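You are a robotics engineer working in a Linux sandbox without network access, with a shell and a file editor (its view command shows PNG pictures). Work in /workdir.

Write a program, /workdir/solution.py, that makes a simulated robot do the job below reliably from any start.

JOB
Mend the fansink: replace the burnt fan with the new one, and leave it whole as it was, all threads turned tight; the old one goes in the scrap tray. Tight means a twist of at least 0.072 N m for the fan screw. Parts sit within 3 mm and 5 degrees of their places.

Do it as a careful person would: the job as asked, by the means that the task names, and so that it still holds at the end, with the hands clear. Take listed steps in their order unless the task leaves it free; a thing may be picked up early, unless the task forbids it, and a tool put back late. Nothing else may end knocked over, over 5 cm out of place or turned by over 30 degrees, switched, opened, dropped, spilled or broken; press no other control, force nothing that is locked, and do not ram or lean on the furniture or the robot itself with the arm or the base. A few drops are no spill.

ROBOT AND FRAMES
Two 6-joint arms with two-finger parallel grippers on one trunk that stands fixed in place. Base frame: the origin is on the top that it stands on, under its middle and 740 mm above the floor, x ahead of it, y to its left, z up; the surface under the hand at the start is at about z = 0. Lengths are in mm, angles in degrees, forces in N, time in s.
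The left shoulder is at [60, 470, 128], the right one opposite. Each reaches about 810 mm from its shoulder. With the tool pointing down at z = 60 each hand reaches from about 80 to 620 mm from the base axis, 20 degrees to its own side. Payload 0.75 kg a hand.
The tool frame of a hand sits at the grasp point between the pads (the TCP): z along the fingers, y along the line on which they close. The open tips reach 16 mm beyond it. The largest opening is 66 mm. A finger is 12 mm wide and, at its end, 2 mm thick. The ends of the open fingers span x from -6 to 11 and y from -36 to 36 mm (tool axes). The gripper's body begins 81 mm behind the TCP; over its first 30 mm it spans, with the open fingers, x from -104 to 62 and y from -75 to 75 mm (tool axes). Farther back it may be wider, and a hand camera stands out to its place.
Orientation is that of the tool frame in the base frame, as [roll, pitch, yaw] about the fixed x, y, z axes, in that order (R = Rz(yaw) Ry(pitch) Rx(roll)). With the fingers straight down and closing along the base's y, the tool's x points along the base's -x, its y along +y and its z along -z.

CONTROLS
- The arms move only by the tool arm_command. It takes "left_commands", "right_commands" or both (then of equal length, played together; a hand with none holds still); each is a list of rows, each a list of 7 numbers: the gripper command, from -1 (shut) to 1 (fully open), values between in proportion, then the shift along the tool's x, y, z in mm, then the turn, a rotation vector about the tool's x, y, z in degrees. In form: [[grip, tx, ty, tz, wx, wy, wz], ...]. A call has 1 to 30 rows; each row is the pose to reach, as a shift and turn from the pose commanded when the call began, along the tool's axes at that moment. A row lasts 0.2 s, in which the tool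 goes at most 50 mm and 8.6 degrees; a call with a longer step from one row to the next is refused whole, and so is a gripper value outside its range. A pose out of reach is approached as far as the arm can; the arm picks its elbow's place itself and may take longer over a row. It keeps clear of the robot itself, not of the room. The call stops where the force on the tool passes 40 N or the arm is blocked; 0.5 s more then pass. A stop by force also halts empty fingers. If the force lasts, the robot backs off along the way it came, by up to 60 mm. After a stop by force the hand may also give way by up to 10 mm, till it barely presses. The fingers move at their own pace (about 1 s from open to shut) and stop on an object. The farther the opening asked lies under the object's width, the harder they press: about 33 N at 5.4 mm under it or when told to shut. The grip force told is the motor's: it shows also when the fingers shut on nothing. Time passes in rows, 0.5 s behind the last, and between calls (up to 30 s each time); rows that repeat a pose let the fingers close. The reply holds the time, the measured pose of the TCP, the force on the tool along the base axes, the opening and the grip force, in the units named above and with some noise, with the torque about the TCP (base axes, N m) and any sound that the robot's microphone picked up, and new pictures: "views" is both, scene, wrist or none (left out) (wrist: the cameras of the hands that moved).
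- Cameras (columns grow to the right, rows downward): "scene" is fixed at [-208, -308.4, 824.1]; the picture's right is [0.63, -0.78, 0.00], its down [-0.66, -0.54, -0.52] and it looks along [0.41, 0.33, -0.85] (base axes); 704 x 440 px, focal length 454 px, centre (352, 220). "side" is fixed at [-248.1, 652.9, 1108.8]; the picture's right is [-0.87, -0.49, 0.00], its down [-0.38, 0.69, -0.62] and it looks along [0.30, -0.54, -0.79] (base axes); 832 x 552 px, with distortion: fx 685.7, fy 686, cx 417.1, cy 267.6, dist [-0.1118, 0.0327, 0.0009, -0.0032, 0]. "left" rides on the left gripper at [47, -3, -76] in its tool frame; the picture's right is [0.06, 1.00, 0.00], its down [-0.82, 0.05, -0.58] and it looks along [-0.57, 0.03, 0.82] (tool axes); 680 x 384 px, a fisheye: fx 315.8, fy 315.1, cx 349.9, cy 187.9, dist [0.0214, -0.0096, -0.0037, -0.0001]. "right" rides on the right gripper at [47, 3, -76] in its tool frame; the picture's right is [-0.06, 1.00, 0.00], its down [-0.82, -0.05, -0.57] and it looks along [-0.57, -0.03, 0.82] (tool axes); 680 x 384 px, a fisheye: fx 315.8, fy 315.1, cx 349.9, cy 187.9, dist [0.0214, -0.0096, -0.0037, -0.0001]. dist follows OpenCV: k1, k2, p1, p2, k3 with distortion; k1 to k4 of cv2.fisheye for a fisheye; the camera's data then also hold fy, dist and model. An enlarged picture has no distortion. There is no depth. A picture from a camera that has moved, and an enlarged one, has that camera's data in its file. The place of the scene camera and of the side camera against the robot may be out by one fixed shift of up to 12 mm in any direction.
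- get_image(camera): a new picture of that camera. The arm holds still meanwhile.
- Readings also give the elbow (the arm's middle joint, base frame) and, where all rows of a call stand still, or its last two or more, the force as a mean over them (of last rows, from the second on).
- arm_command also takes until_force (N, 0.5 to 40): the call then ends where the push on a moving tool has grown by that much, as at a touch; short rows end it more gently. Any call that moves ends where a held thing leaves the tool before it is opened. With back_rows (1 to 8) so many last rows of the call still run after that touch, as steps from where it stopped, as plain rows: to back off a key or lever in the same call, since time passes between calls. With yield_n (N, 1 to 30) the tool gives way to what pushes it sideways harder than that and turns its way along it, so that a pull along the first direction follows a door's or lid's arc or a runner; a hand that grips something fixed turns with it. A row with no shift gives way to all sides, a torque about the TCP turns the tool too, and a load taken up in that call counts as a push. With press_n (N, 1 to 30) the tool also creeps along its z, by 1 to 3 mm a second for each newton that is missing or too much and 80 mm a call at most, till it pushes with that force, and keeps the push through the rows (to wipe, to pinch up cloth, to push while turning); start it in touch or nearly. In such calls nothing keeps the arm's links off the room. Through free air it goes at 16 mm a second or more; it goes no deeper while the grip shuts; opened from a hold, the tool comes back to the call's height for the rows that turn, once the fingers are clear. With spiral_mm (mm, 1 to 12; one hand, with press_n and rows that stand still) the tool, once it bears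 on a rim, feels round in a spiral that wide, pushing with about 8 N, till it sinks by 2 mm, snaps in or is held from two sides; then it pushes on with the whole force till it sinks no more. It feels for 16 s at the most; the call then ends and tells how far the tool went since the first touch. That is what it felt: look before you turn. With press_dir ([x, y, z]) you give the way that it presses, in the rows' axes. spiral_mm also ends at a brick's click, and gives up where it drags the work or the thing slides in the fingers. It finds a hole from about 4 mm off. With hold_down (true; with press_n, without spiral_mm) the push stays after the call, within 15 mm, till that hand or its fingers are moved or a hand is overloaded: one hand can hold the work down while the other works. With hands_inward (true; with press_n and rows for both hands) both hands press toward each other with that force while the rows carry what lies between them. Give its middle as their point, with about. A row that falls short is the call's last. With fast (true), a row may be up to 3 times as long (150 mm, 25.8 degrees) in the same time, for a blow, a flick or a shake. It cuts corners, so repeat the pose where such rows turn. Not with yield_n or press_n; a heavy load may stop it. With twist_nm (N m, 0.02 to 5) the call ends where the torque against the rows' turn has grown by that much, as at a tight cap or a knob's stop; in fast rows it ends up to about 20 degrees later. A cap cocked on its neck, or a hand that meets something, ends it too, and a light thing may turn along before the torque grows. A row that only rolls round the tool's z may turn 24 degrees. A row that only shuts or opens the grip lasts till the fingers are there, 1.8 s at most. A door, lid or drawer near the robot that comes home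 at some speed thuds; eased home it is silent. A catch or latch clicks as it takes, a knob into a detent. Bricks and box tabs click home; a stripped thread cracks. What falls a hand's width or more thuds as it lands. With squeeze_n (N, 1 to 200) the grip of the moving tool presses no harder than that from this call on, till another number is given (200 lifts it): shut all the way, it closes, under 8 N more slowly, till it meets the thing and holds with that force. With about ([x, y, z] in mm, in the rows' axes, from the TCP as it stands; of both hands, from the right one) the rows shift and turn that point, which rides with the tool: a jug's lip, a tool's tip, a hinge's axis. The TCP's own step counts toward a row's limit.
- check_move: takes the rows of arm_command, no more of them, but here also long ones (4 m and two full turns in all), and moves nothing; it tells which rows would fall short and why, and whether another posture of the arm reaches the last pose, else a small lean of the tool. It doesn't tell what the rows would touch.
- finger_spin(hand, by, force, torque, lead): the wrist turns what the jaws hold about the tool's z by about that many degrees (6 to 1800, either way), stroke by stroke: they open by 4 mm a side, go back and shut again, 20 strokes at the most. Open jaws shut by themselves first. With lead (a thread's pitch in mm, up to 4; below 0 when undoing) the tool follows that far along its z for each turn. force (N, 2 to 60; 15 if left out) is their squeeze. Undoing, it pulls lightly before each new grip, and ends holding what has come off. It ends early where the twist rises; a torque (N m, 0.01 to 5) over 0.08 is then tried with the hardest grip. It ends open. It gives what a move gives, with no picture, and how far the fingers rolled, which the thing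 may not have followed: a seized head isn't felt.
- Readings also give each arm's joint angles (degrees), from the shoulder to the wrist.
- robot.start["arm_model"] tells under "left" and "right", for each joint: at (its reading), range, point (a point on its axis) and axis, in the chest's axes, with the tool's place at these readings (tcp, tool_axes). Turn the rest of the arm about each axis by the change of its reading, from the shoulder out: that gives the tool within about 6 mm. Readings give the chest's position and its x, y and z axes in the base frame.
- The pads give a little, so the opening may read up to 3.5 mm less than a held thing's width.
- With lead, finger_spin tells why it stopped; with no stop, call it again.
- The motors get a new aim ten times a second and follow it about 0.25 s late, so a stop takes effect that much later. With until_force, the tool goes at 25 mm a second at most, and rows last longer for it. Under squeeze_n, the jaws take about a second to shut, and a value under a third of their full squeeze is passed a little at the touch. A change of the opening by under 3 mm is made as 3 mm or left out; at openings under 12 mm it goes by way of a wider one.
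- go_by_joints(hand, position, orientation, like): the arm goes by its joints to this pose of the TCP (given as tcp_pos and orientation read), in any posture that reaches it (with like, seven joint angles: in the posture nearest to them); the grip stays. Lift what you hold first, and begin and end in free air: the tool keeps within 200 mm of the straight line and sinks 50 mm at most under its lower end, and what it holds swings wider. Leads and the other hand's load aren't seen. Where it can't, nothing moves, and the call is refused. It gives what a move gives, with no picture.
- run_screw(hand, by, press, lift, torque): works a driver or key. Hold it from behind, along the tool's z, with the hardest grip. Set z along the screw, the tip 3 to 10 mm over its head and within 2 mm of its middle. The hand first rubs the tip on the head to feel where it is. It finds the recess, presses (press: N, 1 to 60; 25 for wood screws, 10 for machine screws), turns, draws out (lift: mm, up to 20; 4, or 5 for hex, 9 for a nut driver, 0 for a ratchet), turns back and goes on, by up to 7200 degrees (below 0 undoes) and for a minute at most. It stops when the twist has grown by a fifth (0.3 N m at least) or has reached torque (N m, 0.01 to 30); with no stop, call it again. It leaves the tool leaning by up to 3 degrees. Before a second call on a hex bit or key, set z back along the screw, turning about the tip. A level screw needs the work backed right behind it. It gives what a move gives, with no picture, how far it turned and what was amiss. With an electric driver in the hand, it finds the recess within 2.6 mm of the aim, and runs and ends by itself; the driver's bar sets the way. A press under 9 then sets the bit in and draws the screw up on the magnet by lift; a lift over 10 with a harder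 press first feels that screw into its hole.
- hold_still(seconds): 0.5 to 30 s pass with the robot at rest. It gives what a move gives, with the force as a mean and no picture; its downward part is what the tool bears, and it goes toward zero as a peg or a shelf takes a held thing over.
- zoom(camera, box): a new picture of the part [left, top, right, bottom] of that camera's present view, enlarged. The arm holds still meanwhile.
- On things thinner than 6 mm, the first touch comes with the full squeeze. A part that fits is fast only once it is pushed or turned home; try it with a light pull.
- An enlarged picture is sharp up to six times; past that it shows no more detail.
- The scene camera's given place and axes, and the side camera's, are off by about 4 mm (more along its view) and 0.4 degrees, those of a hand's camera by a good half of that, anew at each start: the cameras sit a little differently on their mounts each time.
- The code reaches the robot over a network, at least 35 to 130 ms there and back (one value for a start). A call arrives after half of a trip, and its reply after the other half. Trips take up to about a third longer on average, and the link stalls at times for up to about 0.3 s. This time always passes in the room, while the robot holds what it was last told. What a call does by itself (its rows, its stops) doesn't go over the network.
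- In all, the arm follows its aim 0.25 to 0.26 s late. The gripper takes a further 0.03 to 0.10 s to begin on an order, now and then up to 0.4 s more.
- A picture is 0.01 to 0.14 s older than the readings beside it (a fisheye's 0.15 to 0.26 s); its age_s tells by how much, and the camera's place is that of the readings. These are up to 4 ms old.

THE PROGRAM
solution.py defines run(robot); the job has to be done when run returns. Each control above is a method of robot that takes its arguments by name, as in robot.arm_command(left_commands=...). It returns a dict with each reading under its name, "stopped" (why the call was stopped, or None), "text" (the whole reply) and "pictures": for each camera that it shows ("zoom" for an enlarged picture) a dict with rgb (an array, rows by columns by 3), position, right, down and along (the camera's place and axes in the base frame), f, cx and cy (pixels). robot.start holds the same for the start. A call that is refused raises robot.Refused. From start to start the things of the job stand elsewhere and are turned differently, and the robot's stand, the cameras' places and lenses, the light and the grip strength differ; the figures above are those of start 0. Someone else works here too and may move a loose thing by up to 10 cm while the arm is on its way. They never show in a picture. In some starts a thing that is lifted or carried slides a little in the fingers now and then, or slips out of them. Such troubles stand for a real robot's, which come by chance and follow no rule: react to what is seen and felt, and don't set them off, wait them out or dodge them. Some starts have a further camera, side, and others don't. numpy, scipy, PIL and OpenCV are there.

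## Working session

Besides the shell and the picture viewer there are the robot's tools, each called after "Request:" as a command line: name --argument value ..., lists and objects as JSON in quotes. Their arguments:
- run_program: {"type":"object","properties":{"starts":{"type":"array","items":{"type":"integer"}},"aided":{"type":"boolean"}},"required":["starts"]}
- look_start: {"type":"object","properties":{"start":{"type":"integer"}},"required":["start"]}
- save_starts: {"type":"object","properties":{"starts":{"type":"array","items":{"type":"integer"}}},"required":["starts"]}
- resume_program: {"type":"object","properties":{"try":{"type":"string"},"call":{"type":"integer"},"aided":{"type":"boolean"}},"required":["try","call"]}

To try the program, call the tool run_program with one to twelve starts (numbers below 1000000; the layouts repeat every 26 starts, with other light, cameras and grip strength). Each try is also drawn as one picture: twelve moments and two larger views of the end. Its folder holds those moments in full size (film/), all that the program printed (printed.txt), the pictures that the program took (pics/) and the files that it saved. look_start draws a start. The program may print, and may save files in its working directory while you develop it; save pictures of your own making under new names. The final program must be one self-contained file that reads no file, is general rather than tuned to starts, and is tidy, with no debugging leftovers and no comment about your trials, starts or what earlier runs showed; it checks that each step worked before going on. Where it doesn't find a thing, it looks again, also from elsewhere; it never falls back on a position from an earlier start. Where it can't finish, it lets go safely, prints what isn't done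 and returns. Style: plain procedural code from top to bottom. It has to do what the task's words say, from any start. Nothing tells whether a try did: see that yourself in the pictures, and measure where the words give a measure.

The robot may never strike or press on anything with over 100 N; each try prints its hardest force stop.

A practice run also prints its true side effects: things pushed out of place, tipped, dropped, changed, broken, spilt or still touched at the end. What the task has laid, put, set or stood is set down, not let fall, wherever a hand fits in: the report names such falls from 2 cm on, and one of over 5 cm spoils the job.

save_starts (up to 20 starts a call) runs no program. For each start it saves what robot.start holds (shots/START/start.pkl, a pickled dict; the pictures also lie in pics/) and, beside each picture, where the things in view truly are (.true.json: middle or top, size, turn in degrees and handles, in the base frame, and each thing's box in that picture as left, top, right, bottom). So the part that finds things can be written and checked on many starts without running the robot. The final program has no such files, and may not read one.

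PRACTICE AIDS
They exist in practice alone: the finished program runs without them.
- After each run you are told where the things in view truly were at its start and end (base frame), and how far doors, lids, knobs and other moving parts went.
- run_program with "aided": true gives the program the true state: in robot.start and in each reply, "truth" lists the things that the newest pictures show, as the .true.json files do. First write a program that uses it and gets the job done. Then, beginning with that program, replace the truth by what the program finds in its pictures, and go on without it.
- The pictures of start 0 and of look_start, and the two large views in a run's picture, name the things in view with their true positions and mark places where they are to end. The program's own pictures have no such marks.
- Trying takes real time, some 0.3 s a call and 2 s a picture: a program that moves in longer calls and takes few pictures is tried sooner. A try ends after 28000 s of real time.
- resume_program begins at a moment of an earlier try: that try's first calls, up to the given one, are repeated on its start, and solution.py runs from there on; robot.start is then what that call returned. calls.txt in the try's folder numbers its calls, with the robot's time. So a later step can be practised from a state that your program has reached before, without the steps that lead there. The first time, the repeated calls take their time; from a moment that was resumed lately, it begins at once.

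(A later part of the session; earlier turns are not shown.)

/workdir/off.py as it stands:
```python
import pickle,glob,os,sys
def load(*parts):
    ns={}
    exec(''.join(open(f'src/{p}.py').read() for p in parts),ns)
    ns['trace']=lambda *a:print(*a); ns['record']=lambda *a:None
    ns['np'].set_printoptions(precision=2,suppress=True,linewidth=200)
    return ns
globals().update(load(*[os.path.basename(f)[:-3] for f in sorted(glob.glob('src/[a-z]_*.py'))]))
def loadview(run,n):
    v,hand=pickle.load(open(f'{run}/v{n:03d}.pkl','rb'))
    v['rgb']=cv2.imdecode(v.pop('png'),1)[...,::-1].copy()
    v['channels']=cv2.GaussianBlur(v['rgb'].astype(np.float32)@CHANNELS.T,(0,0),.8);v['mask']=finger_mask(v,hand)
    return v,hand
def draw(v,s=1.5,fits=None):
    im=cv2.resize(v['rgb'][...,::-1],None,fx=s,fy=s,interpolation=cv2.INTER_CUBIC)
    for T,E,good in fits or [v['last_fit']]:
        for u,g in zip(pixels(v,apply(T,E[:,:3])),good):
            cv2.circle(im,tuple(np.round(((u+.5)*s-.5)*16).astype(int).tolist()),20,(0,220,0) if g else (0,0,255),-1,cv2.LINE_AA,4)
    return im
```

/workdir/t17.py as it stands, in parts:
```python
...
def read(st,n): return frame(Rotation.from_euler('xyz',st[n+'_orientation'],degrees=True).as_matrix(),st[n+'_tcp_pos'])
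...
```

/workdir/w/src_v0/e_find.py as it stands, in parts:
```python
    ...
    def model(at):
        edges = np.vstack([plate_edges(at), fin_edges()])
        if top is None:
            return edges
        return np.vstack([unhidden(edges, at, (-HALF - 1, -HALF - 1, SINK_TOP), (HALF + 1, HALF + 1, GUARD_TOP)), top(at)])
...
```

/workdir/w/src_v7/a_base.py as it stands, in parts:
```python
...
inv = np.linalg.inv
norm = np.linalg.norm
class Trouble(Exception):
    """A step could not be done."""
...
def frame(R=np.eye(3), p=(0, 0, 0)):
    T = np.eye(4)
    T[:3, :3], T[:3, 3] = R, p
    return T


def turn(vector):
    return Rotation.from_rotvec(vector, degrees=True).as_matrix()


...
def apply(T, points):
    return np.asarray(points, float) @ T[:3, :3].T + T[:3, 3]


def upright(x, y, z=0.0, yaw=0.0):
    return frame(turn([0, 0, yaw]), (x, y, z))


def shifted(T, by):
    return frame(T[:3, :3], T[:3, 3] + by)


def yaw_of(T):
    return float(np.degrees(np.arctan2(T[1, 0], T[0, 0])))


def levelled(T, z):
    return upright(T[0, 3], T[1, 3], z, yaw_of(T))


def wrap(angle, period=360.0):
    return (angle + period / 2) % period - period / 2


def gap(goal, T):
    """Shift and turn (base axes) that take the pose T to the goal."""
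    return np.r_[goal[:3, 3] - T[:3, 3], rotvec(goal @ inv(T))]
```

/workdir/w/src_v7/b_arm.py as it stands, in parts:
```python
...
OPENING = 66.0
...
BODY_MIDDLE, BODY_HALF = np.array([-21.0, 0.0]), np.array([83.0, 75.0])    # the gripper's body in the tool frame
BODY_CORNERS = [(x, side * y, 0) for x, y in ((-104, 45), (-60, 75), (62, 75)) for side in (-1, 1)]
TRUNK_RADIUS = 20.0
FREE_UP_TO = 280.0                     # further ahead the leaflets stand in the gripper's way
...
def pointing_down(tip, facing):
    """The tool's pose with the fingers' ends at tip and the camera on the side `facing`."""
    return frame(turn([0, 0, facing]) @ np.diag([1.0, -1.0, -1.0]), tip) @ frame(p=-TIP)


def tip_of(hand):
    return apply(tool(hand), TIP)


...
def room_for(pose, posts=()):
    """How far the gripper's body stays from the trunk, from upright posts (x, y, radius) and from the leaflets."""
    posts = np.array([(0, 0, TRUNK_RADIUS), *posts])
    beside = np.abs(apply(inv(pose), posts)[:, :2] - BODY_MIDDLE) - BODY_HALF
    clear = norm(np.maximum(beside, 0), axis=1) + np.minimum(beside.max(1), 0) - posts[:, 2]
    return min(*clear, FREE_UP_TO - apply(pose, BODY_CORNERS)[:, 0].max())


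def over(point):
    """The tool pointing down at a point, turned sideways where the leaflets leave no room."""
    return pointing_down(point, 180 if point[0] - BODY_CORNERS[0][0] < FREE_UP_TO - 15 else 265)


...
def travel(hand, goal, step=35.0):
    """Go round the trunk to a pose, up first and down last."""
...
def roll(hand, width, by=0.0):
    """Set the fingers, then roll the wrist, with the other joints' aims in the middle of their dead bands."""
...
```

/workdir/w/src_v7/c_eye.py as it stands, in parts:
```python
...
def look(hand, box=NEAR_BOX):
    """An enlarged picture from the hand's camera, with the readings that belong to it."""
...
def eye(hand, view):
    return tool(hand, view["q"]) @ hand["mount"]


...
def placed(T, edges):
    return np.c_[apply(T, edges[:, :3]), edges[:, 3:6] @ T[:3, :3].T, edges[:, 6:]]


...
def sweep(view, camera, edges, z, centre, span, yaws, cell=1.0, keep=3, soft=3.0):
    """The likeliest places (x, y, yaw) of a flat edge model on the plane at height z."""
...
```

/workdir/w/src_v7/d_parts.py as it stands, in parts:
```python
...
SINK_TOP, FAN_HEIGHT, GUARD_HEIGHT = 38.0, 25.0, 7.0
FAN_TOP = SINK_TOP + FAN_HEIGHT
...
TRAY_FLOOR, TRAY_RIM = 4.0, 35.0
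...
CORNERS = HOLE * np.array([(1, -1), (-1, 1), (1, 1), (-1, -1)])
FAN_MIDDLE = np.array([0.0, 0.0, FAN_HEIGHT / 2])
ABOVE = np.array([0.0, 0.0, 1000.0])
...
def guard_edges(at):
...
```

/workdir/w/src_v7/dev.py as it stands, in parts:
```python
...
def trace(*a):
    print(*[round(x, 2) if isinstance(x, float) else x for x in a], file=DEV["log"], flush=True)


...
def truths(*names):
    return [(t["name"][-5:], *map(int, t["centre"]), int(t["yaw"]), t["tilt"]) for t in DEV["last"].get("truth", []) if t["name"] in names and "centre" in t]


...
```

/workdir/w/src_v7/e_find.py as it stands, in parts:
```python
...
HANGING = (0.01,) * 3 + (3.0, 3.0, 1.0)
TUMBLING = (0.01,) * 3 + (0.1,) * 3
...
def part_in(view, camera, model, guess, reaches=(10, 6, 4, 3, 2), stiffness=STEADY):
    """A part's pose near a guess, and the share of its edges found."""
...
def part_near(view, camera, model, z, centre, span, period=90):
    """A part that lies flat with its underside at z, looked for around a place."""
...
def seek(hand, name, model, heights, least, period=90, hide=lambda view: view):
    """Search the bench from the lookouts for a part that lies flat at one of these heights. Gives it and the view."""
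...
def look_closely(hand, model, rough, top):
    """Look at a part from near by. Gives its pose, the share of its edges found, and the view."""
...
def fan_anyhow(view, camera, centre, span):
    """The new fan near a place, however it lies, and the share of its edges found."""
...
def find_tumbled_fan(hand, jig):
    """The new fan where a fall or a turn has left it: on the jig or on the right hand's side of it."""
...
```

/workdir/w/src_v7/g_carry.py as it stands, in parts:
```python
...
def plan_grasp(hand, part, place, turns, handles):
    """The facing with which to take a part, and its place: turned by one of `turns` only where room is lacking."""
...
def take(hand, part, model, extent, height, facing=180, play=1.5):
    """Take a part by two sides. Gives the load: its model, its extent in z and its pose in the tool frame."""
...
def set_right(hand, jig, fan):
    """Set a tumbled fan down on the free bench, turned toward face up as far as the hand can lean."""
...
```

```bash
cd /workdir; grep -h "^on jig guard" runs/05[5-6]_*/log.txt runs/065_*/log.txt | awk '{print $4}' | sort -n | uniq -c | tr '\n' ';'; echo; grep -h "^on jig fan" runs/05[5-6]_*/log.txt runs/065_*/log.txt | awk '{print $4}' | sort -n | uniq -c | tr '\n' ';'; echo; grep -h "^closely guard" runs/05[5-6]_*/log.txt runs/065_*/log.txt | awk '{print $3}' | sort -n | uniq -c | tr '\n' ';'; echo
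cat > t92.py <<'EOF'
from off import *
import numpy as np, cv2
ims=[]
for r in ("066_start4","066_start11","067_start8","067_start9","067_start11","067_start6"):
    L=[l for l in open(f'runs/{r}/log.txt')]
    k=[i for i,l in enumerate(L) if l.startswith('DROP')][0]
    looks=[l for l in L[k:] if l.startswith('look')]
    print(r,[ (l.split()[1], l[l.index('['):l.index(']')+1]) for l in looks[:8]])
    n=int(looks[3].split()[1])
    v,h=loadview('runs/'+r,n)
    ims.append(cv2.resize(v['rgb'][...,::-1],(760,292)))
cv2.imwrite('w/a.png',np.vstack([np.hstack(ims[i:i+2]) for i in (0,2,4)]))
EOF
python3 t92.py | cut -c1-330
```

```text
      1 0.66;      2 0.67;      2 0.68;      3 0.69;      3 0.7;      6 0.71;      2 0.72;     10 0.73;     11 0.74;     10 0.75;     11 0.76;     13 0.77;      4 0.78;      3 0.79;      4 0.8;      6 0.81;      8 0.82;      2 0.83;      1 0.84;      1 0.85;      1 0.88;
      1 0.27;      1 0.28;      1 0.41;      1 0.42;      1 0.77;      1 0.79;      1 0.83;      1 0.84;      2 0.85;      5 0.86;      2 0.87;      3 0.88;      1 0.91;      2 0.92;      1 0.93;      1 0.94;      3 0.95;      2 0.96;      1 0.97;
      1 0.79;      1 0.82;      2 0.83;      1 0.84;      3 0.85;      3 0.86;      1 0.87;      7 0.88;      3 0.89;      4 0.9;      4 0.91;      8 0.92;      7 0.93;      3 0.94;      4 0.95;
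066_start4 [('22', '[109.36   7.36 105.86]'), ('23', '[108.83   8.44 120.56]'), ('24', '[ 72.16 208.87  96.26]'), ('25', '[119.83 218.94 295.22]'), ('26', '[126.66  96.42  95.32]'), ('27', '[117.79 220.87 303.29]'), ('28', '[126.63  93.73  93.27]')]
066_start11 [('21', '[106.89  -1.84 104.13]'), ('22', '[111.94  -0.63 118.72]'), ('23', '[ 67.08 230.66  97.01]'), ('24', '[120.05 221.58 294.26]'), ('25', '[ 60.98 280.98 304.46]'), ('26', '[130.62  87.14 296.64]'), ('27', '[171.05 302.68 305.08]')]
067_start8 [('36', '[ 97.37  -3.56 101.95]'), ('37', '[100.47  -4.84 121.1 ]'), ('38', '[ 42.14 206.65  96.86]'), ('39', '[118.42 220.   297.41]'), ('40', '[ 60.32 282.18 302.17]'), ('41', '[ 84.81 126.12  92.47]'), ('42', '[121.27 220.02 302.08]'), ('43', '[ 84.89 132.7  124.88]')]
067_start9 [('36', '[116.52  -4.4  103.31]'), ('37', '[116.96  -3.13 119.43]'), ('38', '[ 14.41 164.95  94.75]'), ('39', '[118.9  219.9  298.27]'), ('40', '[92.14 67.67 91.98]'), ('41', '[119.04 223.28 300.88]'), ('42', '[91.53 65.8  93.45]')]
067_start11 [('36', '[110.97  -0.91  97.79]'), ('37', '[112.73  -1.19 115.95]'), ('38', '[ 69.54 229.02  95.29]'), ('39', '[122.91 219.43 297.73]'), ('40', '[113.84  10.56 124.23]'), ('41', '[123.05 218.68 303.7 ]'), ('42', '[111.89  19.79 126.84]')]
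067_start6 [('36', '[119.61 -10.2  103.11]'), ('37', '[120.63  -7.6  121.3 ]'), ('38', '[ 63.15 198.46  95.81]'), ('39', '[120.36 219.82 295.86]'), ('40', '[125.52  56.69  95.22]'), ('41', '[120.65 225.24 300.31]'), ('42', '[126.84  57.59  96.34]')]
```

View /workdir/w/a.png

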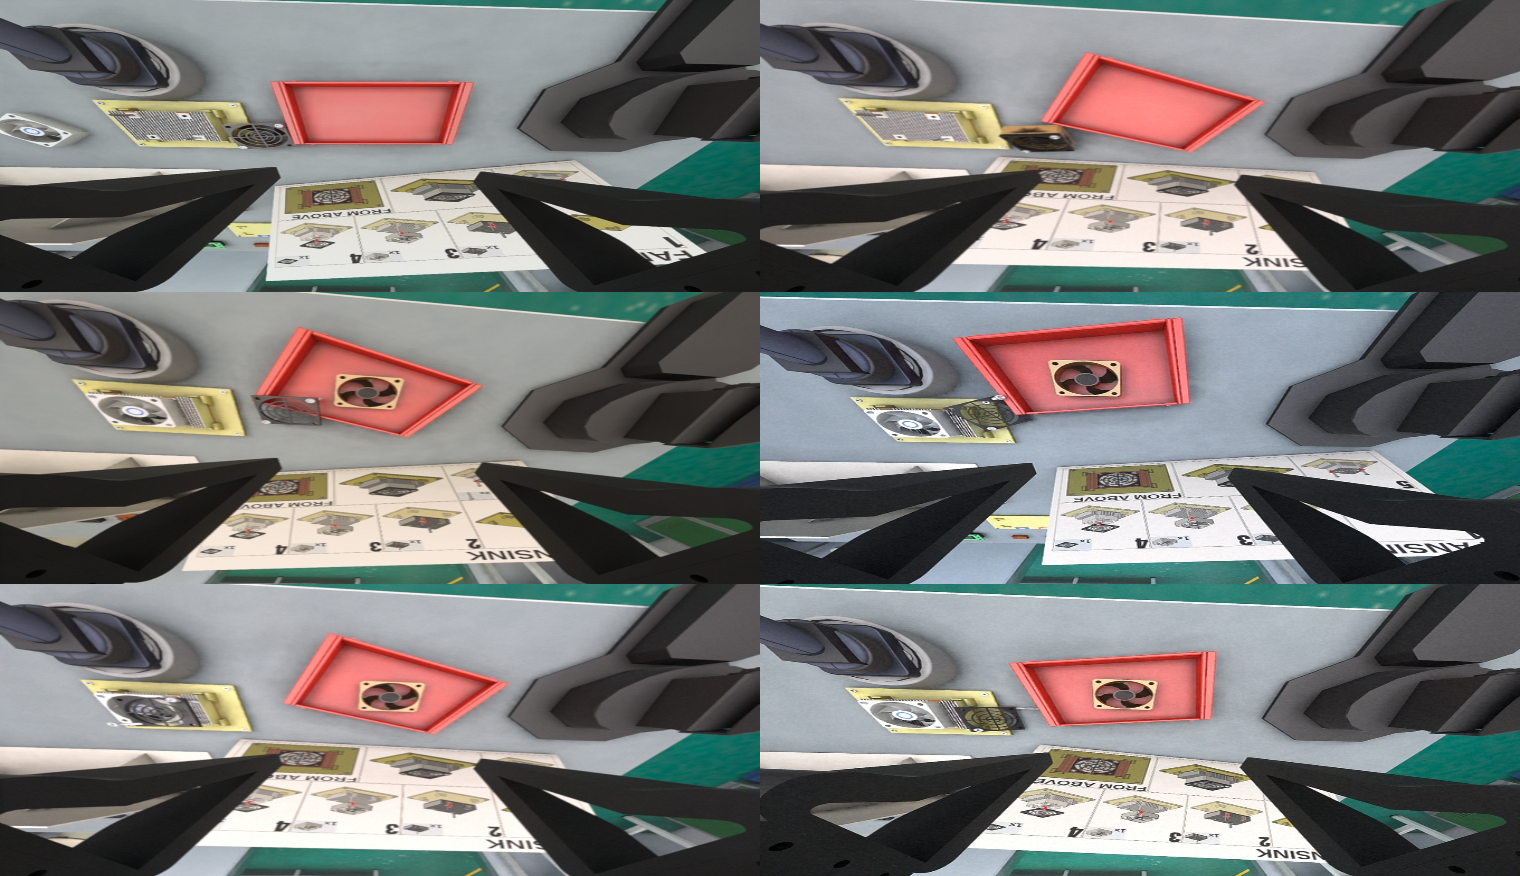

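```bash
cd /workdir; grep -n "fan_anyhow\|find_tumbled_fan\|TUMBLES\|find_guard\|grasp_pose\|plan_grasp" src/*.py | cut -c1-150; cat > t93.py <<'EOF'
from off import *
import time
def part_anyhow(view, camera, model, middle, lies, centre, span):
    fits = []
    for tilt, z in lies:
        lie = frame(turn([tilt, 0, 0]), (0, 0, z)) @ frame(p=-middle)
        edges = placed(lie, model(apply(inv(lie), (0, 0, camera[2, 3]))))
        yaws = np.arange(0, 360 if tilt % 180 else 90, 6.0)
        fits += [(*part_in(view, camera, model, upright(x, y, 0, yaw) @ lie, (9, 6, 4, 3, 2, 2), TUMBLING),tilt,z)
                 for x, y, yaw in sweep(view, camera, edges, edges[:, 2].mean(), centre, span, yaws, 1.5, 2)]
    return sorted(fits, key=lambda f: -f[1])
LIES=[(t,z) for t in (0,18,36) for z in (12,35,65)]
M=np.array([0,0,3.5])
for r,n,span in (("066_start4",26,30),("067_start8",41,30),("067_start9",40,30),("067_start11",40,30),("067_start6",40,30),("066_start4",25,140),("066_start11",24,140),("066_start11",26,140),("067_start8",39,140),("067_start9",39,140),("067_start11",39,140),("067_start6",39,140),("067_start1",39,140),("066_start4",23,60),("067_start8",37,30)):
    v,h=loadview('runs/'+r,n)
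    cam=eye(h,v); c=tip_of(h)[:2] if span<100 else (100,110)
    t0=time.time()
    F=part_anyhow(v,cam,guard_edges,M,LIES,c,span)
    print(r,n,'%.1fs'%(time.time()-t0),[(round(f[1],2),apply(f[0],M).round().astype(int).tolist(),int(np.degrees(np.arccos(f[0][2,2]))),f[2:]) for f in F[:3]])
EOF
python3 t93.py
```

```text
src/e_find.py:13:TUMBLES = ((0, 12.5), (0, 50.5), (20, 22), (20, 60), (40, 29), (40, 67), (60, 38), (90, 30), (180, 12.5))
src/e_find.py:159:def find_guard(hand, expected):
src/e_find.py:198:def fan_anyhow(view, camera, centre, span):
src/e_find.py:201:    for tilt, z in TUMBLES:
src/e_find.py:210:def find_tumbled_fan(hand, jig):
src/e_find.py:215:        rough, share = fan_anyhow(view, eye(hand, view), apply(jig, (0, y, 0)), 140)
src/e_find.py:221:            fan, share = fan_anyhow(view, eye(hand, view), middle, 30)
src/g_carry.py:10:def grasp_pose(part, height, facing):
src/g_carry.py:16:def plan_grasp(hand, part, place, turns, handles):
src/g_carry.py:22:            grasp = grasp_pose(part, 0, facing)
src/g_carry.py:23:            if min(wrist_room(hand, grasp), wrist_room(hand, grasp_pose(place, 0, at_place))) > 8:
src/g_carry.py:48:        travel(hand, grasp_pose(part, top + 10, facing), step=20)
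src/g_carry.py:58:        goal = grasp_pose(part, z, facing)
src/i_job.py:98:        guard = find_guard(hand, upright(*tray[:2, 3], FAN_HEIGHT + TRAY_FLOOR))[0]
src/i_job.py:133:                set_right(hand, jig, find_tumbled_fan(hand, jig))
src/i_job.py:135:            facing, place = plan_grasp(hand, fan, jig @ upright(0, 0, SINK_TOP), (90, -90, 180), handles)
src/i_job.py:156:            guard, view = find_guard(hand, guard)
src/i_job.py:160:            facing, place = plan_grasp(hand, guard, shifted(fan, (0, 0, FAN_HEIGHT)), (180,), [])
066_start4 26 3.1s [(0.45, [125, 97, 38], 6, (0, 35)), (0.43, [131, 94, 21], 21, (18, 12)), (0.39, [126, 97, 38], 16, (18, 35))]
067_start8 41 3.0s [(0.8, [88, 132, 38], 10, (18, 35)), (0.79, [88, 132, 38], 9, (0, 35)), (0.52, [89, 131, 33], 5, (0, 35))]
067_start9 40 3.1s [(0.39, [93, 63, 20], 15, (18, 12)), (0.38, [88, 63, 36], 38, (36, 35)), (0.38, [95, 62, 12], 3, (0, 12))]
067_start11 40 3.1s [(0.46, [117, 20, 67], 12, (18, 65)), (0.44, [117, 19, 68], 18, (18, 65)), (0.4, [120, 18, 68], 1, (0, 65))]
067_start6 40 3.1s [(0.68, [128, 57, 20], 40, (36, 12)), (0.56, [126, 56, 26], 39, (36, 35)), (0.39, [120, 46, 40], 17, (18, 35))]
066_start4 25 6.6s [(0.69, [126, 98, 36], 17, (18, 12)), (0.66, [126, 98, 36], 17, (18, 35)), (0.63, [127, 98, 35], 2, (0, 35))]
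066_start11 24 6.3s [(0.43, [143, 127, 70], 17, (18, 65)), (0.43, [129, 130, 79], 31, (36, 65)), (0.42, [143, 129, 76], 13, (18, 65))]
066_start11 26 6.2s [(0.63, [143, 119, 37], 38, (36, 12)), (0.53, [140, 119, 39], 29, (36, 35)), (0.52, [139, 119, 39], 30, (36, 65))]
067_start8 39 6.1s [(0.65, [85, 134, 42], 13, (18, 65)), (0.64, [84, 133, 40], 3, (0, 65)), (0.58, [92, 59, 72], 40, (36, 65))]
067_start9 39 7.3s [(0.74, [93, 65, 24], 6, (0, 35)), (0.72, [93, 66, 25], 7, (0, 12)), (0.71, [93, 66, 27], 4, (0, 65))]
067_start11 39 6.7s [(0.64, [112, 18, 70], 6, (0, 65)), (0.62, [112, 18, 70], 6, (0, 65)), (0.58, [110, 27, 81], 12, (18, 65))]
067_start6 39 6.1s [(0.81, [126, 58, 24], 40, (36, 65)), (0.79, [126, 57, 24], 19, (18, 35)), (0.77, [126, 56, 20], 20, (18, 65))]
067_start1 39 5.4s [(0.74, [163, 39, 11], 0, (0, 35)), (0.7, [117, 2, 58], 41, (36, 65)), (0.65, [152, 58, 59], 23, (18, 65))]
066_start4 23 2.8s [(0.5, [101, -8, 29], 0, (0, 35)), (0.47, [99, -5, 31], 10, (18, 35)), (0.44, [97, -8, 34], 34, (36, 35))]
067_start8 37 2.3s [(0.35, [92, 2, 61], 18, (18, 65)), (0.32, [90, 8, 62], 36, (36, 65)), (0.31, [104, -8, 48], 39, (36, 35))]
```

```bash
cd /workdir; cat > t94.py <<'EOF'
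from off import *
import time
M=np.array([0,0,3.5])
def anyhow(view, camera, model, middle, lies, centre, span, step=6.0):
    fits = []
    for tilt, spin, z in lies:
        lie = frame(turn([tilt, 0, 0]) @ turn([0,0,spin]), (0, 0, z)) @ frame(p=-middle)
        edges = placed(lie, model(apply(inv(lie), (0, 0, camera[2, 3]))))
        yaws = np.arange(0, 360 if tilt % 180 else 90, step)
        fits += [(*part_in(view, camera, model, upright(x, y, 0, yaw) @ lie, (9, 6, 4, 3, 2, 2), TUMBLING),tilt,spin,z)
                 for x, y, yaw in sweep(view, camera, edges, edges[:, 2].mean(), centre, span, yaws, 1.5, 2)]
    return sorted(fits, key=lambda f: -f[1])
def polish(view,camera,model,part,share):
    for _ in range(3):
        ray=(camera[:3,3]-part[:3,3]); ray/=norm(ray)
        ways=[part@frame(turn(t)) for t in ((10,0,0),(-10,0,0),(0,10,0),(0,-10,0))]+[shifted(part,ray*d) for d in (-10,10)]
        best=max((part_in(view,camera,model,w,(9,6,4,3,2,2),TUMBLING) for w in ways),key=lambda f:f[1])
        if best[1]<share+0.02: break
        part,share=best
    return part,share
LIES=[(t,s,z) for t,s in ((0,0),(18,0),(18,45),(36,0),(36,45)) for z in (12,35,65)]
ims=[]
if __name__=="__main__":
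  for r,n,span in (("066_start4",26,30),("067_start8",41,30),("067_start9",40,30),("067_start11",40,30),("067_start6",40,30),("066_start4",23,60)):
    v,h=loadview('runs/'+r,n)
    cam=eye(h,v); c=tip_of(h)[:2] if span<100 else (100,110)
    t0=time.time()
    F=anyhow(v,cam,guard_edges,M,LIES,c,span)
    P=[polish(v,cam,guard_edges,*f[:2]) for f in F[:3]]
    print(r,n,'%.1fs'%(time.time()-t0),[(round(f[1],2),apply(f[0],M).round().astype(int).tolist(),int(np.degrees(np.arccos(f[0][2,2]))),f[2:]) for f in F[:2]+P])
    T=inv(cam)@max(P,key=lambda f:f[1])[0]; E=guard_edges(inv(T)[:3,3])
    ims.append(cv2.resize(draw(v,1.0,[(T,E,np.ones(len(E)))]),(760,410)))
  cv2.imwrite('w/a.png',np.vstack([np.hstack(ims[i:i+2]) for i in (0,2,4)]))
EOF
python3 t94.py
```

```text
066_start4 26 6.6s [(0.45, [125, 97, 38], 6, (0, 0, 35)), (0.43, [131, 94, 21], 21, (18, 0, 12)), (0.8, [126, 96, 34], 10, ()), (0.43, [131, 94, 21], 21, ()), (0.8, [126, 96, 34], 11, ())]
067_start8 41 5.5s [(0.81, [88, 132, 38], 10, (18, 45, 35)), (0.8, [88, 132, 38], 10, (18, 0, 35)), (0.81, [88, 132, 38], 10, ()), (0.8, [88, 132, 38], 10, ()), (0.79, [88, 132, 38], 9, ())]
067_start9 40 8.9s [(0.47, [91, 65, 19], 26, (18, 45, 12)), (0.46, [93, 65, 22], 30, (36, 45, 35)), (0.83, [90, 65, 26], 34, ()), (0.83, [90, 65, 26], 34, ()), (0.83, [90, 65, 26], 34, ())]
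067_start11 40 10.0s [(0.46, [117, 20, 67], 12, (18, 0, 65)), (0.44, [117, 19, 68], 18, (18, 0, 65)), (0.71, [117, 19, 70], 6, ()), (0.68, [117, 19, 70], 6, ()), (0.68, [117, 19, 70], 6, ())]
067_start6 40 8.9s [(0.68, [128, 57, 20], 40, (36, 0, 12)), (0.56, [126, 56, 26], 39, (36, 0, 35)), (0.85, [126, 57, 23], 42, ()), (0.85, [126, 57, 23], 42, ()), (0.85, [126, 57, 23], 42, ())]
066_start4 23 9.9s [(0.5, [101, -8, 29], 0, (0, 0, 35)), (0.47, [101, -10, 30], 31, (36, 45, 35)), (0.5, [101, -8, 29], 0, ()), (0.47, [101, -10, 30], 31, ()), (0.62, [106, -3, 9], 1, ())]
```

```bash
cd /workdir; cat > t95.py <<'EOF'
from off import *
import time
M=np.array([0,0,3.5])
def polish(view,camera,model,part,share=0):
    for _ in range(6):
        ray=(camera[:3,3]-part[:3,3]); ray/=norm(ray)
        ways=[part@frame(turn(turn([0,0,a])@[t,0,0])) for a in range(0,360,45) for t in (10,25)]+[shifted(part,ray*d) for d in (-20,-10,10,20)]
        best=max((part_in(view,camera,model,w,(9,6,4,3,2,2),TUMBLING) for w in ways),key=lambda f:f[1])
        if best[1]<share+0.02: break
        part,share=best
    return part,share
def show(f): return (round(f[1],2),apply(f[0],M).round().astype(int).tolist(),int(np.degrees(np.arccos(f[0][2,2]))))
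for r,n in (("066_start4",26),("066_start4",28),("067_start8",41),("067_start8",43),("067_start9",40),("067_start9",42),("067_start11",40),("067_start11",42),("067_start6",40),("067_start6",42),("066_start4",23),("066_start4",24),("067_start8",38),("067_start8",37)):
    v,h=loadview('runs/'+r,n)
    cam=eye(h,v); c=tip_of(h)
    t0=time.time()
    f=part_near(v,cam,guard_edges,c[2]-67,c[:2],40)
    print(r,n,show(f),show(polish(v,cam,guard_edges,*f)),'%.1fs'%(time.time()-t0))
for r,n in [("066_start11",k) for k in (24,25,26,27)]+[("067_start1",k) for k in (39,)]:
    v,h=loadview('runs/'+r,n)
    cam=eye(h,v); c=tip_of(h)
    t0=time.time()
    F=[part_near(v,cam,guard_edges,z,(0,c[1]),210) for z in (2,27,63)]
    print(r,n,[(show(f),show(polish(v,cam,guard_edges,*f))) for f in F],'%.1fs'%(time.time()-t0))
EOF
python3 t95.py
```

```text
066_start4 26 (0.46, [126, 96, 35], 0) (0.79, [126, 96, 34], 11) 3.3s
066_start4 28 (0.43, [126, 96, 35], 0) (0.82, [126, 96, 33], 9) 2.9s
067_start8 41 (0.47, [89, 132, 32], 0) (0.81, [88, 132, 38], 9) 3.0s
067_start8 43 (0.27, [86, 131, 54], 0) (0.81, [88, 132, 38], 9) 3.5s
067_start9 40 (0.36, [90, 67, 26], 0) (0.85, [90, 65, 26], 34) 5.4s
067_start9 42 (0.34, [88, 63, 29], 0) (0.82, [90, 65, 26], 34) 5.5s
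067_start11 40 (0.38, [124, 21, 61], 0) (0.45, [127, 23, 55], 2) 4.8s
067_start11 42 (0.41, [117, 18, 67], 0) (0.74, [117, 18, 70], 6) 5.0s
067_start6 40 (0.36, [123, 46, 37], 0) (0.46, [121, 46, 39], 7) 5.0s
067_start6 42 (0.36, [124, 46, 39], 0) (0.43, [126, 46, 41], 7) 4.5s
066_start4 23 (0.48, [98, 2, 59], 0) (0.61, [103, 2, 46], 0) 4.5s
066_start4 24 (0.23, [47, 171, 41], 0) (0.23, [47, 171, 41], 0) 2.7s
067_start8 38 (0.15, [39, 204, 30], 0) (0.27, [42, 205, 24], 11) 4.9s
067_start8 37 (0.35, [89, -12, 53], 0) (0.39, [93, -15, 39], 4) 4.8s
066_start11 24 [((0.37, [143, 116, 4], 0), (0.52, [143, 120, 17], 48)), ((0.39, [142, 117, 7], 0), (0.44, [142, 117, 7], 7)), ((0.39, [138, 131, 85], 0), (0.52, [146, 111, 59], 34))] 23.4s
066_start11 25 [((0.36, [144, 99, -1], 0), (0.71, [145, 110, 24], 36)), ((0.41, [126, 132, 33], 0), (0.52, [117, 142, 52], 25)), ((0.42, [114, 145, 76], 0), (0.44, [112, 154, 93], 8))] 20.7s
066_start11 26 [((0.39, [143, 116, 12], 0), (0.39, [143, 116, 12], 0)), ((0.36, [138, 120, 30], 0), (0.64, [143, 119, 40], 39)), ((0.39, [152, 115, 55], 0), (0.53, [145, 115, 77], 49))] 18.5s
066_start11 27 [((0.37, [135, 96, -8], 0), (0.44, [137, 107, 5], 25)), ((0.36, [136, 107, 13], 0), (0.41, [135, 103, 4], 9)), ((0.36, [134, 130, 49], 0), (0.69, [139, 119, 34], 36))] 19.2s
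067_start1 39 [((0.49, [166, 40, 15], 0), (0.74, [162, 39, 15], 15)), ((0.64, [162, 33, 14], 0), (0.73, [163, 38, 12], 19)), ((0.52, [157, 56, 45], 0), (0.76, [161, 42, 19], 12))] 17.6s
```

```bash
cd /workdir; sed -n 1,14p src/e_find.py; sed -n 146,225p src/e_find.py; sed -n 1,90p src/g_carry.py; sed -n 25,38p src/i_job.py; sed -n 76,106p src/i_job.py; sed -n 150,172p src/i_job.py; grep -n "def room_for" -A 14 src/b_arm.py; sed -n 1,22p src/f_screws.py
```

```text
# ---------------------------------------------------------------- finding things

FREE = (0.01,) * 3 + (1.0,) * 3                  # how firmly a fit keeps to its guess: shifts, then turns
STEADY = (0.01,) * 3 + (400.0, 400.0, 1.0)
SEATED = (0.01, 0.01, 100.0, 1000.0, 1000.0, 1.0)
HANGING = (0.01,) * 3 + (3.0, 3.0, 1.0)
TUMBLING = (0.01,) * 3 + (0.1,) * 3
UNTURNED = (0.01,) * 3 + (10000.0,) * 3
FIXED = (10000.0,) * 6
# How a fan can lie on the bench, on the heat sink or against it: its tilt and the height of its middle.
TUMBLES = ((0, 12.5), (0, 50.5), (20, 22), (20, 60), (40, 29), (40, 67), (60, 38), (90, 30), (180, 12.5))

            return levelled(part, z), view
    raise Trouble(f"the {name} was not found")


def look_closely(hand, model, rough, top):
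    """Look at a part from near by. Gives its pose, the share of its edges found, and the view."""
    travel(hand, over(apply(rough, (0, 0, top + 60))))
    view = look(hand)
    part, share = part_near(view, eye(hand, view), model, rough[2, 3], rough[:2, 3], 40)
    trace("closely", model.__name__, share, part[:3, 3], yaw_of(part))
    return levelled(part, part[2, 3]), share, view


def find_guard(hand, expected):
    """The guard and a view of it: where it is expected, else on the bench, on a fan or on the fansink."""
    for attempt in range(3):
        if attempt:
            expected = seek(hand, "guard", guard_edges, (2, FAN_HEIGHT + 2, FAN_TOP), 0.5)[0]
        guard, share, view = look_closely(hand, guard_edges, expected, GUARD_HEIGHT)
        if share > 0.55:
            return guard, view
    raise Trouble("the guard was not found")


def by_its_blades(view, camera, fan):
    """A fan's pose with the quarter turn that its blades show."""
    ways = [fan @ upright(0, 0, 0, yaw) for yaw in (0, 90, 180, 270)]
    trace("blades", [round(fit(view, inv(camera) @ way, blade_edges, (3,), FIXED)[1], 2) for way in ways])
    return max(ways, key=lambda way: fit(view, inv(camera) @ way, blade_edges, (3,), FIXED)[1])


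def shows_ring(view, camera, fan):
    trace("ring", fit(view, inv(camera) @ fan, ring_edges, (5, 3), SEATED)[1])
    return fit(view, inv(camera) @ fan, ring_edges, (5, 3), SEATED)[1] > 0.4


def find_new_fan(hand):
    """The new fan if it lies face up on the bench, else None, and the red handles that stand about."""
    try:
        rough, view = seek(hand, "new fan", fan_edges, (0,), 0.75)
    except Trouble:
        return None, []
    handles = [(x, y, HANDLE_RADIUS) for x, y, _ in blobs(view, eye(hand, view), HANDLE_TOP, is_red, 300)]
    fan, share, view = look_closely(hand, fan_edges, rough, FAN_HEIGHT)
    camera = eye(hand, view)
    flat = part_in(view, camera, fan_edges, fan, (4, 3, 2), TUMBLING)[0][2, 2] > np.cos(np.radians(5))
    trace("flat", flat)
    if share > 0.7 and fan[2, 3] < 10 and flat and shows_ring(view, camera, fan):
        return by_its_blades(view, camera, fan), handles
    return None, handles


def fan_anyhow(view, camera, centre, span):
    """The new fan near a place, however it lies, and the share of its edges found."""
    fits = []
    for tilt, z in TUMBLES:
        lie = frame(turn([tilt, 0, 0]), (0, 0, z)) @ frame(p=-FAN_MIDDLE)
        edges = placed(lie, tumbled_fan_edges(apply(inv(lie), (0, 0, camera[2, 3]))))
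        yaws = np.arange(0, 360 if tilt % 180 else 90, 6.0)
        fits += [part_in(view, camera, tumbled_fan_edges, upright(x, y, 0, yaw) @ lie, (9, 6, 4, 3, 2, 2), TUMBLING)
                 for x, y, yaw in sweep(view, camera, edges, edges[:, 2].mean(), centre, span, yaws, 1.5, 2)]
    return max(fits, key=lambda f: f[1])


def find_tumbled_fan(hand, jig):
    """The new fan where a fall or a turn has left it: on the jig or on the right hand's side of it."""
    for y in (-100, -20, -190, 60):
        travel(hand, pointing_down(apply(jig, (30, y, 230)), 180))
        view = look(hand)
        rough, share = fan_anyhow(view, eye(hand, view), apply(jig, (0, y, 0)), 140)
        middle = apply(rough, FAN_MIDDLE)
        trace("tumbled?", share, middle, float(np.degrees(np.arccos(rough[2, 2]))), truths("new fan"))
        if share > 0.5:
            travel(hand, over(middle + [20, 0, 100]))
            view = look(hand)
            fan, share = fan_anyhow(view, eye(hand, view), middle, 30)
            trace("tumbled", share, apply(fan, FAN_MIDDLE), float(np.degrees(np.arccos(fan[2, 2]))))
            if share > 0.65:
                return fan
    raise Trouble("the new fan was not found")


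# ---------------------------------------------------------------- taking, carrying and fitting parts


class Lost(Trouble):
    """A part is no longer where the hand expects it."""


def grasp_pose(part, height, facing):
    """The tool astride a square part, with the fingers' ends at this height over its underside."""
    facing = facing + wrap(yaw_of(part) - facing, 90)
    return pointing_down(apply(part, (0, 0, height)), facing) @ frame(p=(-2, 0, 0))


def plan_grasp(hand, part, place, turns, handles):
    """The facing with which to take a part, and its place: turned by one of `turns` only where room is lacking."""
    plans = []
    for extra in (0, *turns):
        for at_place in (90, 180, 270):
            facing = (at_place + yaw_of(part) - extra) % 360
            grasp = grasp_pose(part, 0, facing)
            if min(wrist_room(hand, grasp), wrist_room(hand, grasp_pose(place, 0, at_place))) > 8:
                room = room_for(grasp, handles)
                awkward = abs(at_place - 180) / 30 + (facing - 180) ** 2 / 2000 + 30 * bool(extra) + abs(extra) / 9
                plans.append((min(room, 20) + 10 * min(room, 0) - awkward, facing, extra))
    if not plans:
        raise Trouble("the wrist cannot take a part the right way round")
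    _, facing, extra = max(plans)
    trace("plan", facing, extra, yaw_of(part))
    return facing, place @ upright(0, 0, 0, extra)


def holds_part(hand):
    return hand["grip"] < 0 and 2 * HALF - 5 < hand["width"] < 2 * HALF + 3


def check_hold(hand):
    if not holds_part(hand):
        raise Lost("a part slipped out of the fingers")


def take(hand, part, model, extent, height, facing=180, play=1.5):
    """Take a part by two sides. Gives the load: its model, its extent in z and its pose in the tool frame."""
    bottom, top = extent
    roll(hand, OPENING)
    for _ in range(3):
        travel(hand, grasp_pose(part, top + 10, facing), step=20)
        view = look(hand)
        seen, share = part_in(view, eye(hand, view), model, part, (14, 9, 6, 4, 3, 2))
        trace("take", share, gap(seen, part))
        if share < 0.5:
            raise Lost("a part is not where it was")
        shift, part = norm(gap(seen, part)), levelled(seen, seen[2, 3])
        if shift < 5:
            break
    for z, room in ((top + 6, 3.0), (height, play)):
        goal = grasp_pose(part, z, facing)
        settle(hand, goal, across=0.9, height=room, angle=1.0)
        miss = apply(goal, TIP) - tip_of(hand)
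        if norm(miss[:2]) > 2.5 or abs(miss[2]) > 2 * room:
            break
    else:
        roll(hand, 0)
    if not holds_part(hand):
        roll(hand, OPENING)
        rise(hand, part[2, 3] + top + 30, step=6)
        raise Lost("the fingers missed a part")
    load = {"model": model, "top": top, "bottom": bottom, "pose": inv(tool(hand)) @ part}
    see_load(hand, load)
    return load


def see_load(hand, load):
    """Measure how a part sits in the fingers. Gives the view."""
    check_hold(hand)
    view = look(hand)
    check_hold(hand)
    pose, share = part_in(view, hand["mount"], load["model"], load["pose"], stiffness=HANGING)
    trace("load", share, gap(pose, load["pose"]), truths("finger guard", "new fan", "burnt fan", "fan screw"))
    if share > 0.35:
        load["pose"] = pose
    return view


def without_load(hand, load, view):
    edge = HALF + 2.5
    low, high = (-edge, -edge, load["bottom"] - 1), (edge, edge, load["top"] + 4)
    return hide_box(view, inv(hand["mount"]) @ load["pose"], low, high)


def on_jig(hand, jig, model, z):
    """Look whether a part sits straight on the jig with its underside at z. Gives its pose, or None, and the view."""
    for height in (106, 122):
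        view = over_jig(hand, jig, height)
        part, share = part_in(view, eye(hand, view), model, jig @ upright(0, 0, z), (8, 5, 3, 2, 2))
        off = gap(part, jig @ upright(0, 0, z))
        trace("on jig", model.__name__, share, off)
        if share > 0.5 and norm(off[:3]) < 2.5 and norm(off[3:]) < 3:
            return levelled(part, z), view
    return None, view


def undo_screws(hand, jig):

    Gives where the guard lies, or None if all is back on the heat sink, where the screws catch their threads again.
    """
    over_jig(hand, jig, 125, 10, 30)
    tray = seek(hand, "scrap tray", tray_edges, (0,), 0.7, 180)[0]
    guard = seat = on_jig(hand, jig, guard_edges, FAN_TOP)[0]
    if guard is None:
        raise Trouble("the guard is not in its place")
    for _ in range(4):
        try:
            load = take(hand, guard, guard_edges, (-FAN_HEIGHT, GUARD_HEIGHT), -12)
            draw_off(hand, load, PIN_TOP - SINK_TOP + 3)
            rise(hand, PIN_TOP + 28)
            if sink_hangs_on(hand, load):
                fit_on(hand, load, jig, seat, 20)
                return None
            tray = carry_to_tray(hand, load, tray)
        except Lost as trouble:
            trace("LOST", trouble)
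            back_off(hand)
            if on_jig(hand, jig, guard_edges, FAN_TOP)[0] is not None:
                return None
        guard = find_guard(hand, upright(*tray[:2, 3], FAN_HEIGHT + TRAY_FLOOR))[0]
        if guard[2, 3] < FAN_HEIGHT - 5:
            raise Trouble("the guard has fallen off the burnt fan")
        if (np.abs(apply(inv(tray), guard[:3, 3])) < (45, 30, TRAY_RIM)).all():
            return guard
    raise Trouble("the burnt fan does not get into the tray")


def take_apart(left, right, jig):


def return_guard(hand, jig, guard, fan, corners):
    """Lift the guard, with the screws hanging in it, off the burnt fan and onto the new one."""
    for _ in range(4):
        try:
            guard, view = find_guard(hand, guard)
            guard = guard @ upright(0, 0, 0, -90 * round(yaw_of(guard) / 90))
            if (screwed_corners(view, eye(hand, view), guard) != corners).any():
                guard = guard @ upright(0, 0, 0, 90 if yaw_of(guard) < 0 else -90)
            facing, place = plan_grasp(hand, guard, shifted(fan, (0, 0, FAN_HEIGHT)), (180,), [])
            load = take(hand, guard, guard_edges, (0, GUARD_HEIGHT), 2.2, facing, play=0.6)
            draw_off(hand, load, 30)
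            fit_on(hand, load, jig, place, SCREW_LENGTH - GUARD_HEIGHT)
        except Lost as trouble:
            trace("LOST", trouble)
            back_off(hand)
        if on_jig(hand, jig, guard_edges, FAN_TOP)[0] is not None:
            return
    raise Trouble("the guard does not get onto the new fan")


def run_screws_in(hand, jig, corners):
116:def room_for(pose, posts=()):
117-    """How far the gripper's body stays from the trunk, from upright posts (x, y, radius) and from the leaflets."""
118-    posts = np.array([(0, 0, TRUNK_RADIUS), *posts])
119-    beside = np.abs(apply(inv(pose), posts)[:, :2] - BODY_MIDDLE) - BODY_HALF
120-    clear = norm(np.maximum(beside, 0), axis=1) + np.minimum(beside.max(1), 0) - posts[:, 2]
121-    return min(*clear, FREE_UP_TO - apply(pose, BODY_CORNERS)[:, 0].max())
122-
123-
124-def over(point):
125-    """The tool pointing down at a point, turned sideways where the leaflets leave no room."""
126-    return pointing_down(point, 180 if point[0] - BODY_CORNERS[0][0] < FREE_UP_TO - 15 else 265)
127-
128-
129-def path_to(hand, goal, step, q):
130-    """Joint angles along the straight way to the goal, with the wrist's roll kept in range."""


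# ---------------------------------------------------------------- turning screws with the fingers

FACINGS = (100.0, 267.0)               # between these the hand's bulk stays clear of the trunk
AROUND_HEAD = 16.0
SHORT_STROKE = 32.0


def screwed_corners(view, camera, guard):
    """The two corners of the guard in which screw heads show."""
    bright = []
    for corner in CORNERS:
        x, y, z = apply(guard, (*corner, GUARD_HEIGHT + HEAD_HEIGHT))
        flat, seen = from_above(view, camera, z, (x, y), 2.5, 0.25)[:2]
        bright.append(np.median(flat[..., GREY]) if seen.mean() > 0.8 else np.nan)
    trace("corners", np.array(bright))
    return CORNERS[:2] if np.nanmean(bright[:2]) > np.nanmean(bright[2:]) else CORNERS[2:]


def new_screw(jig, corner, out):
    """One screw: its corner, where its hole's rim is, and how far out it stands (mm)."""
```

```bash
cd /workdir; python3 - <<'EOF'
import re
p='src/e_find.py'; s=open(p).read()
s=s.replace('''# How a fan can lie on the bench, on the heat sink or against it: its tilt and the height of its middle.
TUMBLES = ((0, 12.5), (0, 50.5), (20, 22), (20, 60), (40, 29), (40, 67), (60, 38), (90, 30), (180, 12.5))
''','''# How a part can lie on the bench, on the heat sink or against something: its tilt and the height of its middle.
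FAN_LIES = ((0, 12.5), (0, 50.5), (20, 22), (20, 60), (40, 29), (40, 67), (60, 38), (90, 30), (180, 12.5))
GUARD_LIES = [(tilt, z) for tilt in (0, 18, 36) for z in (12, 35, 65)]
''')
a=s.index('def find_guard('); b=s.index('def by_its_blades')
s=s[:a]+s[b:]
a=s.index('def fan_anyhow(')
s=s[:a]+'''def part_leaning(view, camera, model, guess):
    """A part's pose near a guess of doubtful tilt and distance, and the share of its edges found."""
    found = part_in(view, camera, model, guess, (14, 9, 6, 4, 3, 2), HANGING)
    for _ in range(5):
        part, share = found
        ways = [part @ frame(turn(tilt)) for tilt in ((10, 0, 0), (-10, 0, 0), (0, 10, 0), (0, -10, 0))]
        ways += [shifted(part, (camera[:3, 3] - part[:3, 3]) * nearer) for nearer in (-0.06, 0.06)]
        found = max([found] + [part_in(view, camera, model, way, (9, 6, 4, 3, 2, 2), TUMBLING) for way in ways],
                    key=lambda f: f[1])
        if found[1] < share + 0.02:
            break
    return found


def part_anyhow(view, camera, model, middle, lies, centre, span):
    """A part near a place, however it lies, and the share of its edges found."""
    fits = []
    for tilt, z in lies:
        lie = frame(turn([tilt, 0, 0]), (0, 0, z)) @ frame(p=-middle)
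        edges = placed(lie, model(apply(inv(lie), (0, 0, camera[2, 3]))))
        yaws = np.arange(0, 360 if tilt % 180 else 90, 6.0)
        fits += [part_in(view, camera, model, upright(x, y, 0, yaw) @ lie, (9, 6, 4, 3, 2, 2), TUMBLING)
                 for x, y, yaw in sweep(view, camera, edges, edges[:, 2].mean(), centre, span, yaws, 1.5, 2)]
    best = max(fits, key=lambda f: f[1])
    return max(best, part_leaning(view, camera, model, best[0]), key=lambda f: f[1])


def find_tumbled(hand, jig, name, model, middle, lies):
    """A part where a fall or a turn has left it, on the jig or on the hand's side of it. Gives it and the view."""
    for y in np.array([100, 20, 190, -60]) * (1 if hand["name"] == "left" else -1):
        travel(hand, pointing_down(apply(jig, (30, y, 230)), 180))
        view = look(hand)
        rough, share = part_anyhow(view, eye(hand, view), model, middle, lies, apply(jig, (0, y, 0)), 140)
        at = apply(rough, middle)
        trace("tumbled?", share, at, float(np.degrees(np.arccos(rough[2, 2]))), truths("new fan", "finger guard"))
        if share > 0.5 and at[2] > -20:
            travel(hand, over(at + [20, 0, 100]))
            view = look(hand)
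            part, share = part_anyhow(view, eye(hand, view), model, middle, lies, at, 30)
            trace("tumbled", share, apply(part, middle), float(np.degrees(np.arccos(part[2, 2]))))
            if share > 0.66:
                return part, view
    raise Trouble(f"the {name} was not found")


def find_guard(hand, jig, expected):
    """The guard and a view of it: where it is expected, else lying flat elsewhere, else leaning on something."""
    for attempt in range(2):
        try:
            rough = seek(hand, "guard", guard_edges, (2, FAN_HEIGHT + 2, FAN_TOP), 0.5)[0] if attempt else expected
        except Trouble:
            break
        guard, share, view = look_closely(hand, guard_edges, rough, GUARD_HEIGHT)
        if share > 0.62:
            return guard, view
    return find_tumbled(hand, jig, "guard", guard_edges, GUARD_MIDDLE, GUARD_LIES)
'''
open(p,'w').write(s)

p='src/d_parts.py'; s=open(p).read()
s=s.replace('FAN_MIDDLE = np.array([0.0, 0.0, FAN_HEIGHT / 2])','FAN_MIDDLE, GUARD_MIDDLE = np.array([(0, 0, FAN_HEIGHT / 2), (0, 0, GUARD_HEIGHT / 2)])')
open(p,'w').write(s)

p='src/b_arm.py'; s=open(p).read()
s=s.replace('BODY_CORNERS = [(x, side * y, 0) for','BODY_CORNERS = [(x, side * y, -81) for')
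a=s.index('def room_for('); b=s.index('def over(')
s=s[:a]+'''def room_for(pose, posts=()):
    """How far the gripper's body stays from the trunk, from upright posts (x, y, radius), the leaflets and the tray."""
    posts, corners = np.array([(0, 0, TRUNK_RADIUS), *posts]), apply(pose, BODY_CORNERS)
    level = np.c_[posts[:, :2], np.full(len(posts), corners[:, 2].mean())]
    beside = np.abs(apply(inv(pose), level)[:, :2] - BODY_MIDDLE) - BODY_HALF
    clear = norm(np.maximum(beside, 0), axis=1) + np.minimum(beside.max(1), 0) - posts[:, 2]
    return min(*clear, FREE_UP_TO - corners[:, 0].max(), corners[:, 2].min() - TRAY_RIM)


'''+s[b:]
open(p,'w').write(s)

p='src/g_carry.py'; s=open(p).read()
s=s.replace('''    facing = facing + wrap(yaw_of(part) - facing, 90)
    return pointing_down(apply(part, (0, 0, height)), facing) @ frame(p=(-2, 0, 0))''','''    return part @ pointing_down((0, 0, height), 90 * round((facing - yaw_of(part)) / 90)) @ frame(p=(-2, 0, 0))''')
s=s.replace('''                plans.append((min(room, 20) + 10 * min(room, 0) - awkward, facing, extra))''','''                plans.append((min(room, 20) + 10 * min(room, 0) - awkward - 100 * abs(grasp[2, 1]), facing, extra))''')
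s=s.replace('''def take(hand, part, model, extent, height, facing=180, play=1.5):''','''def take(hand, part, model, extent, height, facing, play=1.5):''')
s=s.replace('''    bottom, top = extent
    roll(hand, OPENING)''','''    (bottom, top), leans = extent, part[2, 2] < np.cos(np.radians(3))
    roll(hand, OPENING)''')
s=s.replace('''        seen, share = part_in(view, eye(hand, view), model, part, (14, 9, 6, 4, 3, 2))
        trace("take"''','''        camera = eye(hand, view)
        seen, share = part_leaning(view, camera, model, part) if leans \\
            else part_in(view, camera, model, part, (14, 9, 6, 4, 3, 2))
        trace("take"''')
s=s.replace("norm(gap(seen, part)), levelled(seen, seen[2, 3])","norm(gap(seen, part)), seen if leans else levelled(seen, seen[2, 3])")
open(p,'w').write(s)

p='src/i_job.py'; s=open(p).read()
s=s.replace("if share > 0.5 and norm(off[:3]) < 2.5","if share > 0.56 and norm(off[:3]) < 2.5")
s=s.replace('''            load = take(hand, guard, guard_edges, (-FAN_HEIGHT, GUARD_HEIGHT), -12)''','''            guard = squared(guard)
            facing = plan_grasp(hand, guard, upright(*tray[:2, 3]), (), [])[0]
            load = take(hand, guard, guard_edges, (-FAN_HEIGHT, GUARD_HEIGHT), -12, facing)''')
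s=s.replace("find_guard(hand, upright","find_guard(hand, jig, upright").replace("find_guard(hand, guard)","find_guard(hand, jig, guard)")
s=s.replace("guard = guard @ upright(0, 0, 0, -90 * round(yaw_of(guard) / 90))","guard = squared(guard)")
s=s.replace('set_right(hand, jig, find_tumbled_fan(hand, jig))','set_right(hand, jig, find_tumbled(hand, jig, "new fan", tumbled_fan_edges, FAN_MIDDLE, FAN_LIES)[0])')
open(p,'w').write(s)
p='src/a_base.py'; s=open(p).read()
s=s.replace('''def wrap(''','''def squared(T):
    """A square part's pose, taken by the quarter turn that is nearest to the base's axes."""
    return T @ upright(0, 0, 0, -90 * round(yaw_of(T) / 90))


def wrap(''')
open(p,'w').write(s)
EOF
grep -l "^tumbled" runs/*/log.txt | tr '\n' ' '; grep -h "^tumbled " runs/*/log.txt | awk '{print $2}' | sort -n | tr '\n' ' '
```

```text
runs/032_start41/log.txt runs/033_start41/log.txt runs/034_start41/log.txt runs/035_start41/log.txt runs/036_start41/log.txt 0.85 0.88 0.91 0.92 0.95 0.98 0.98 
```

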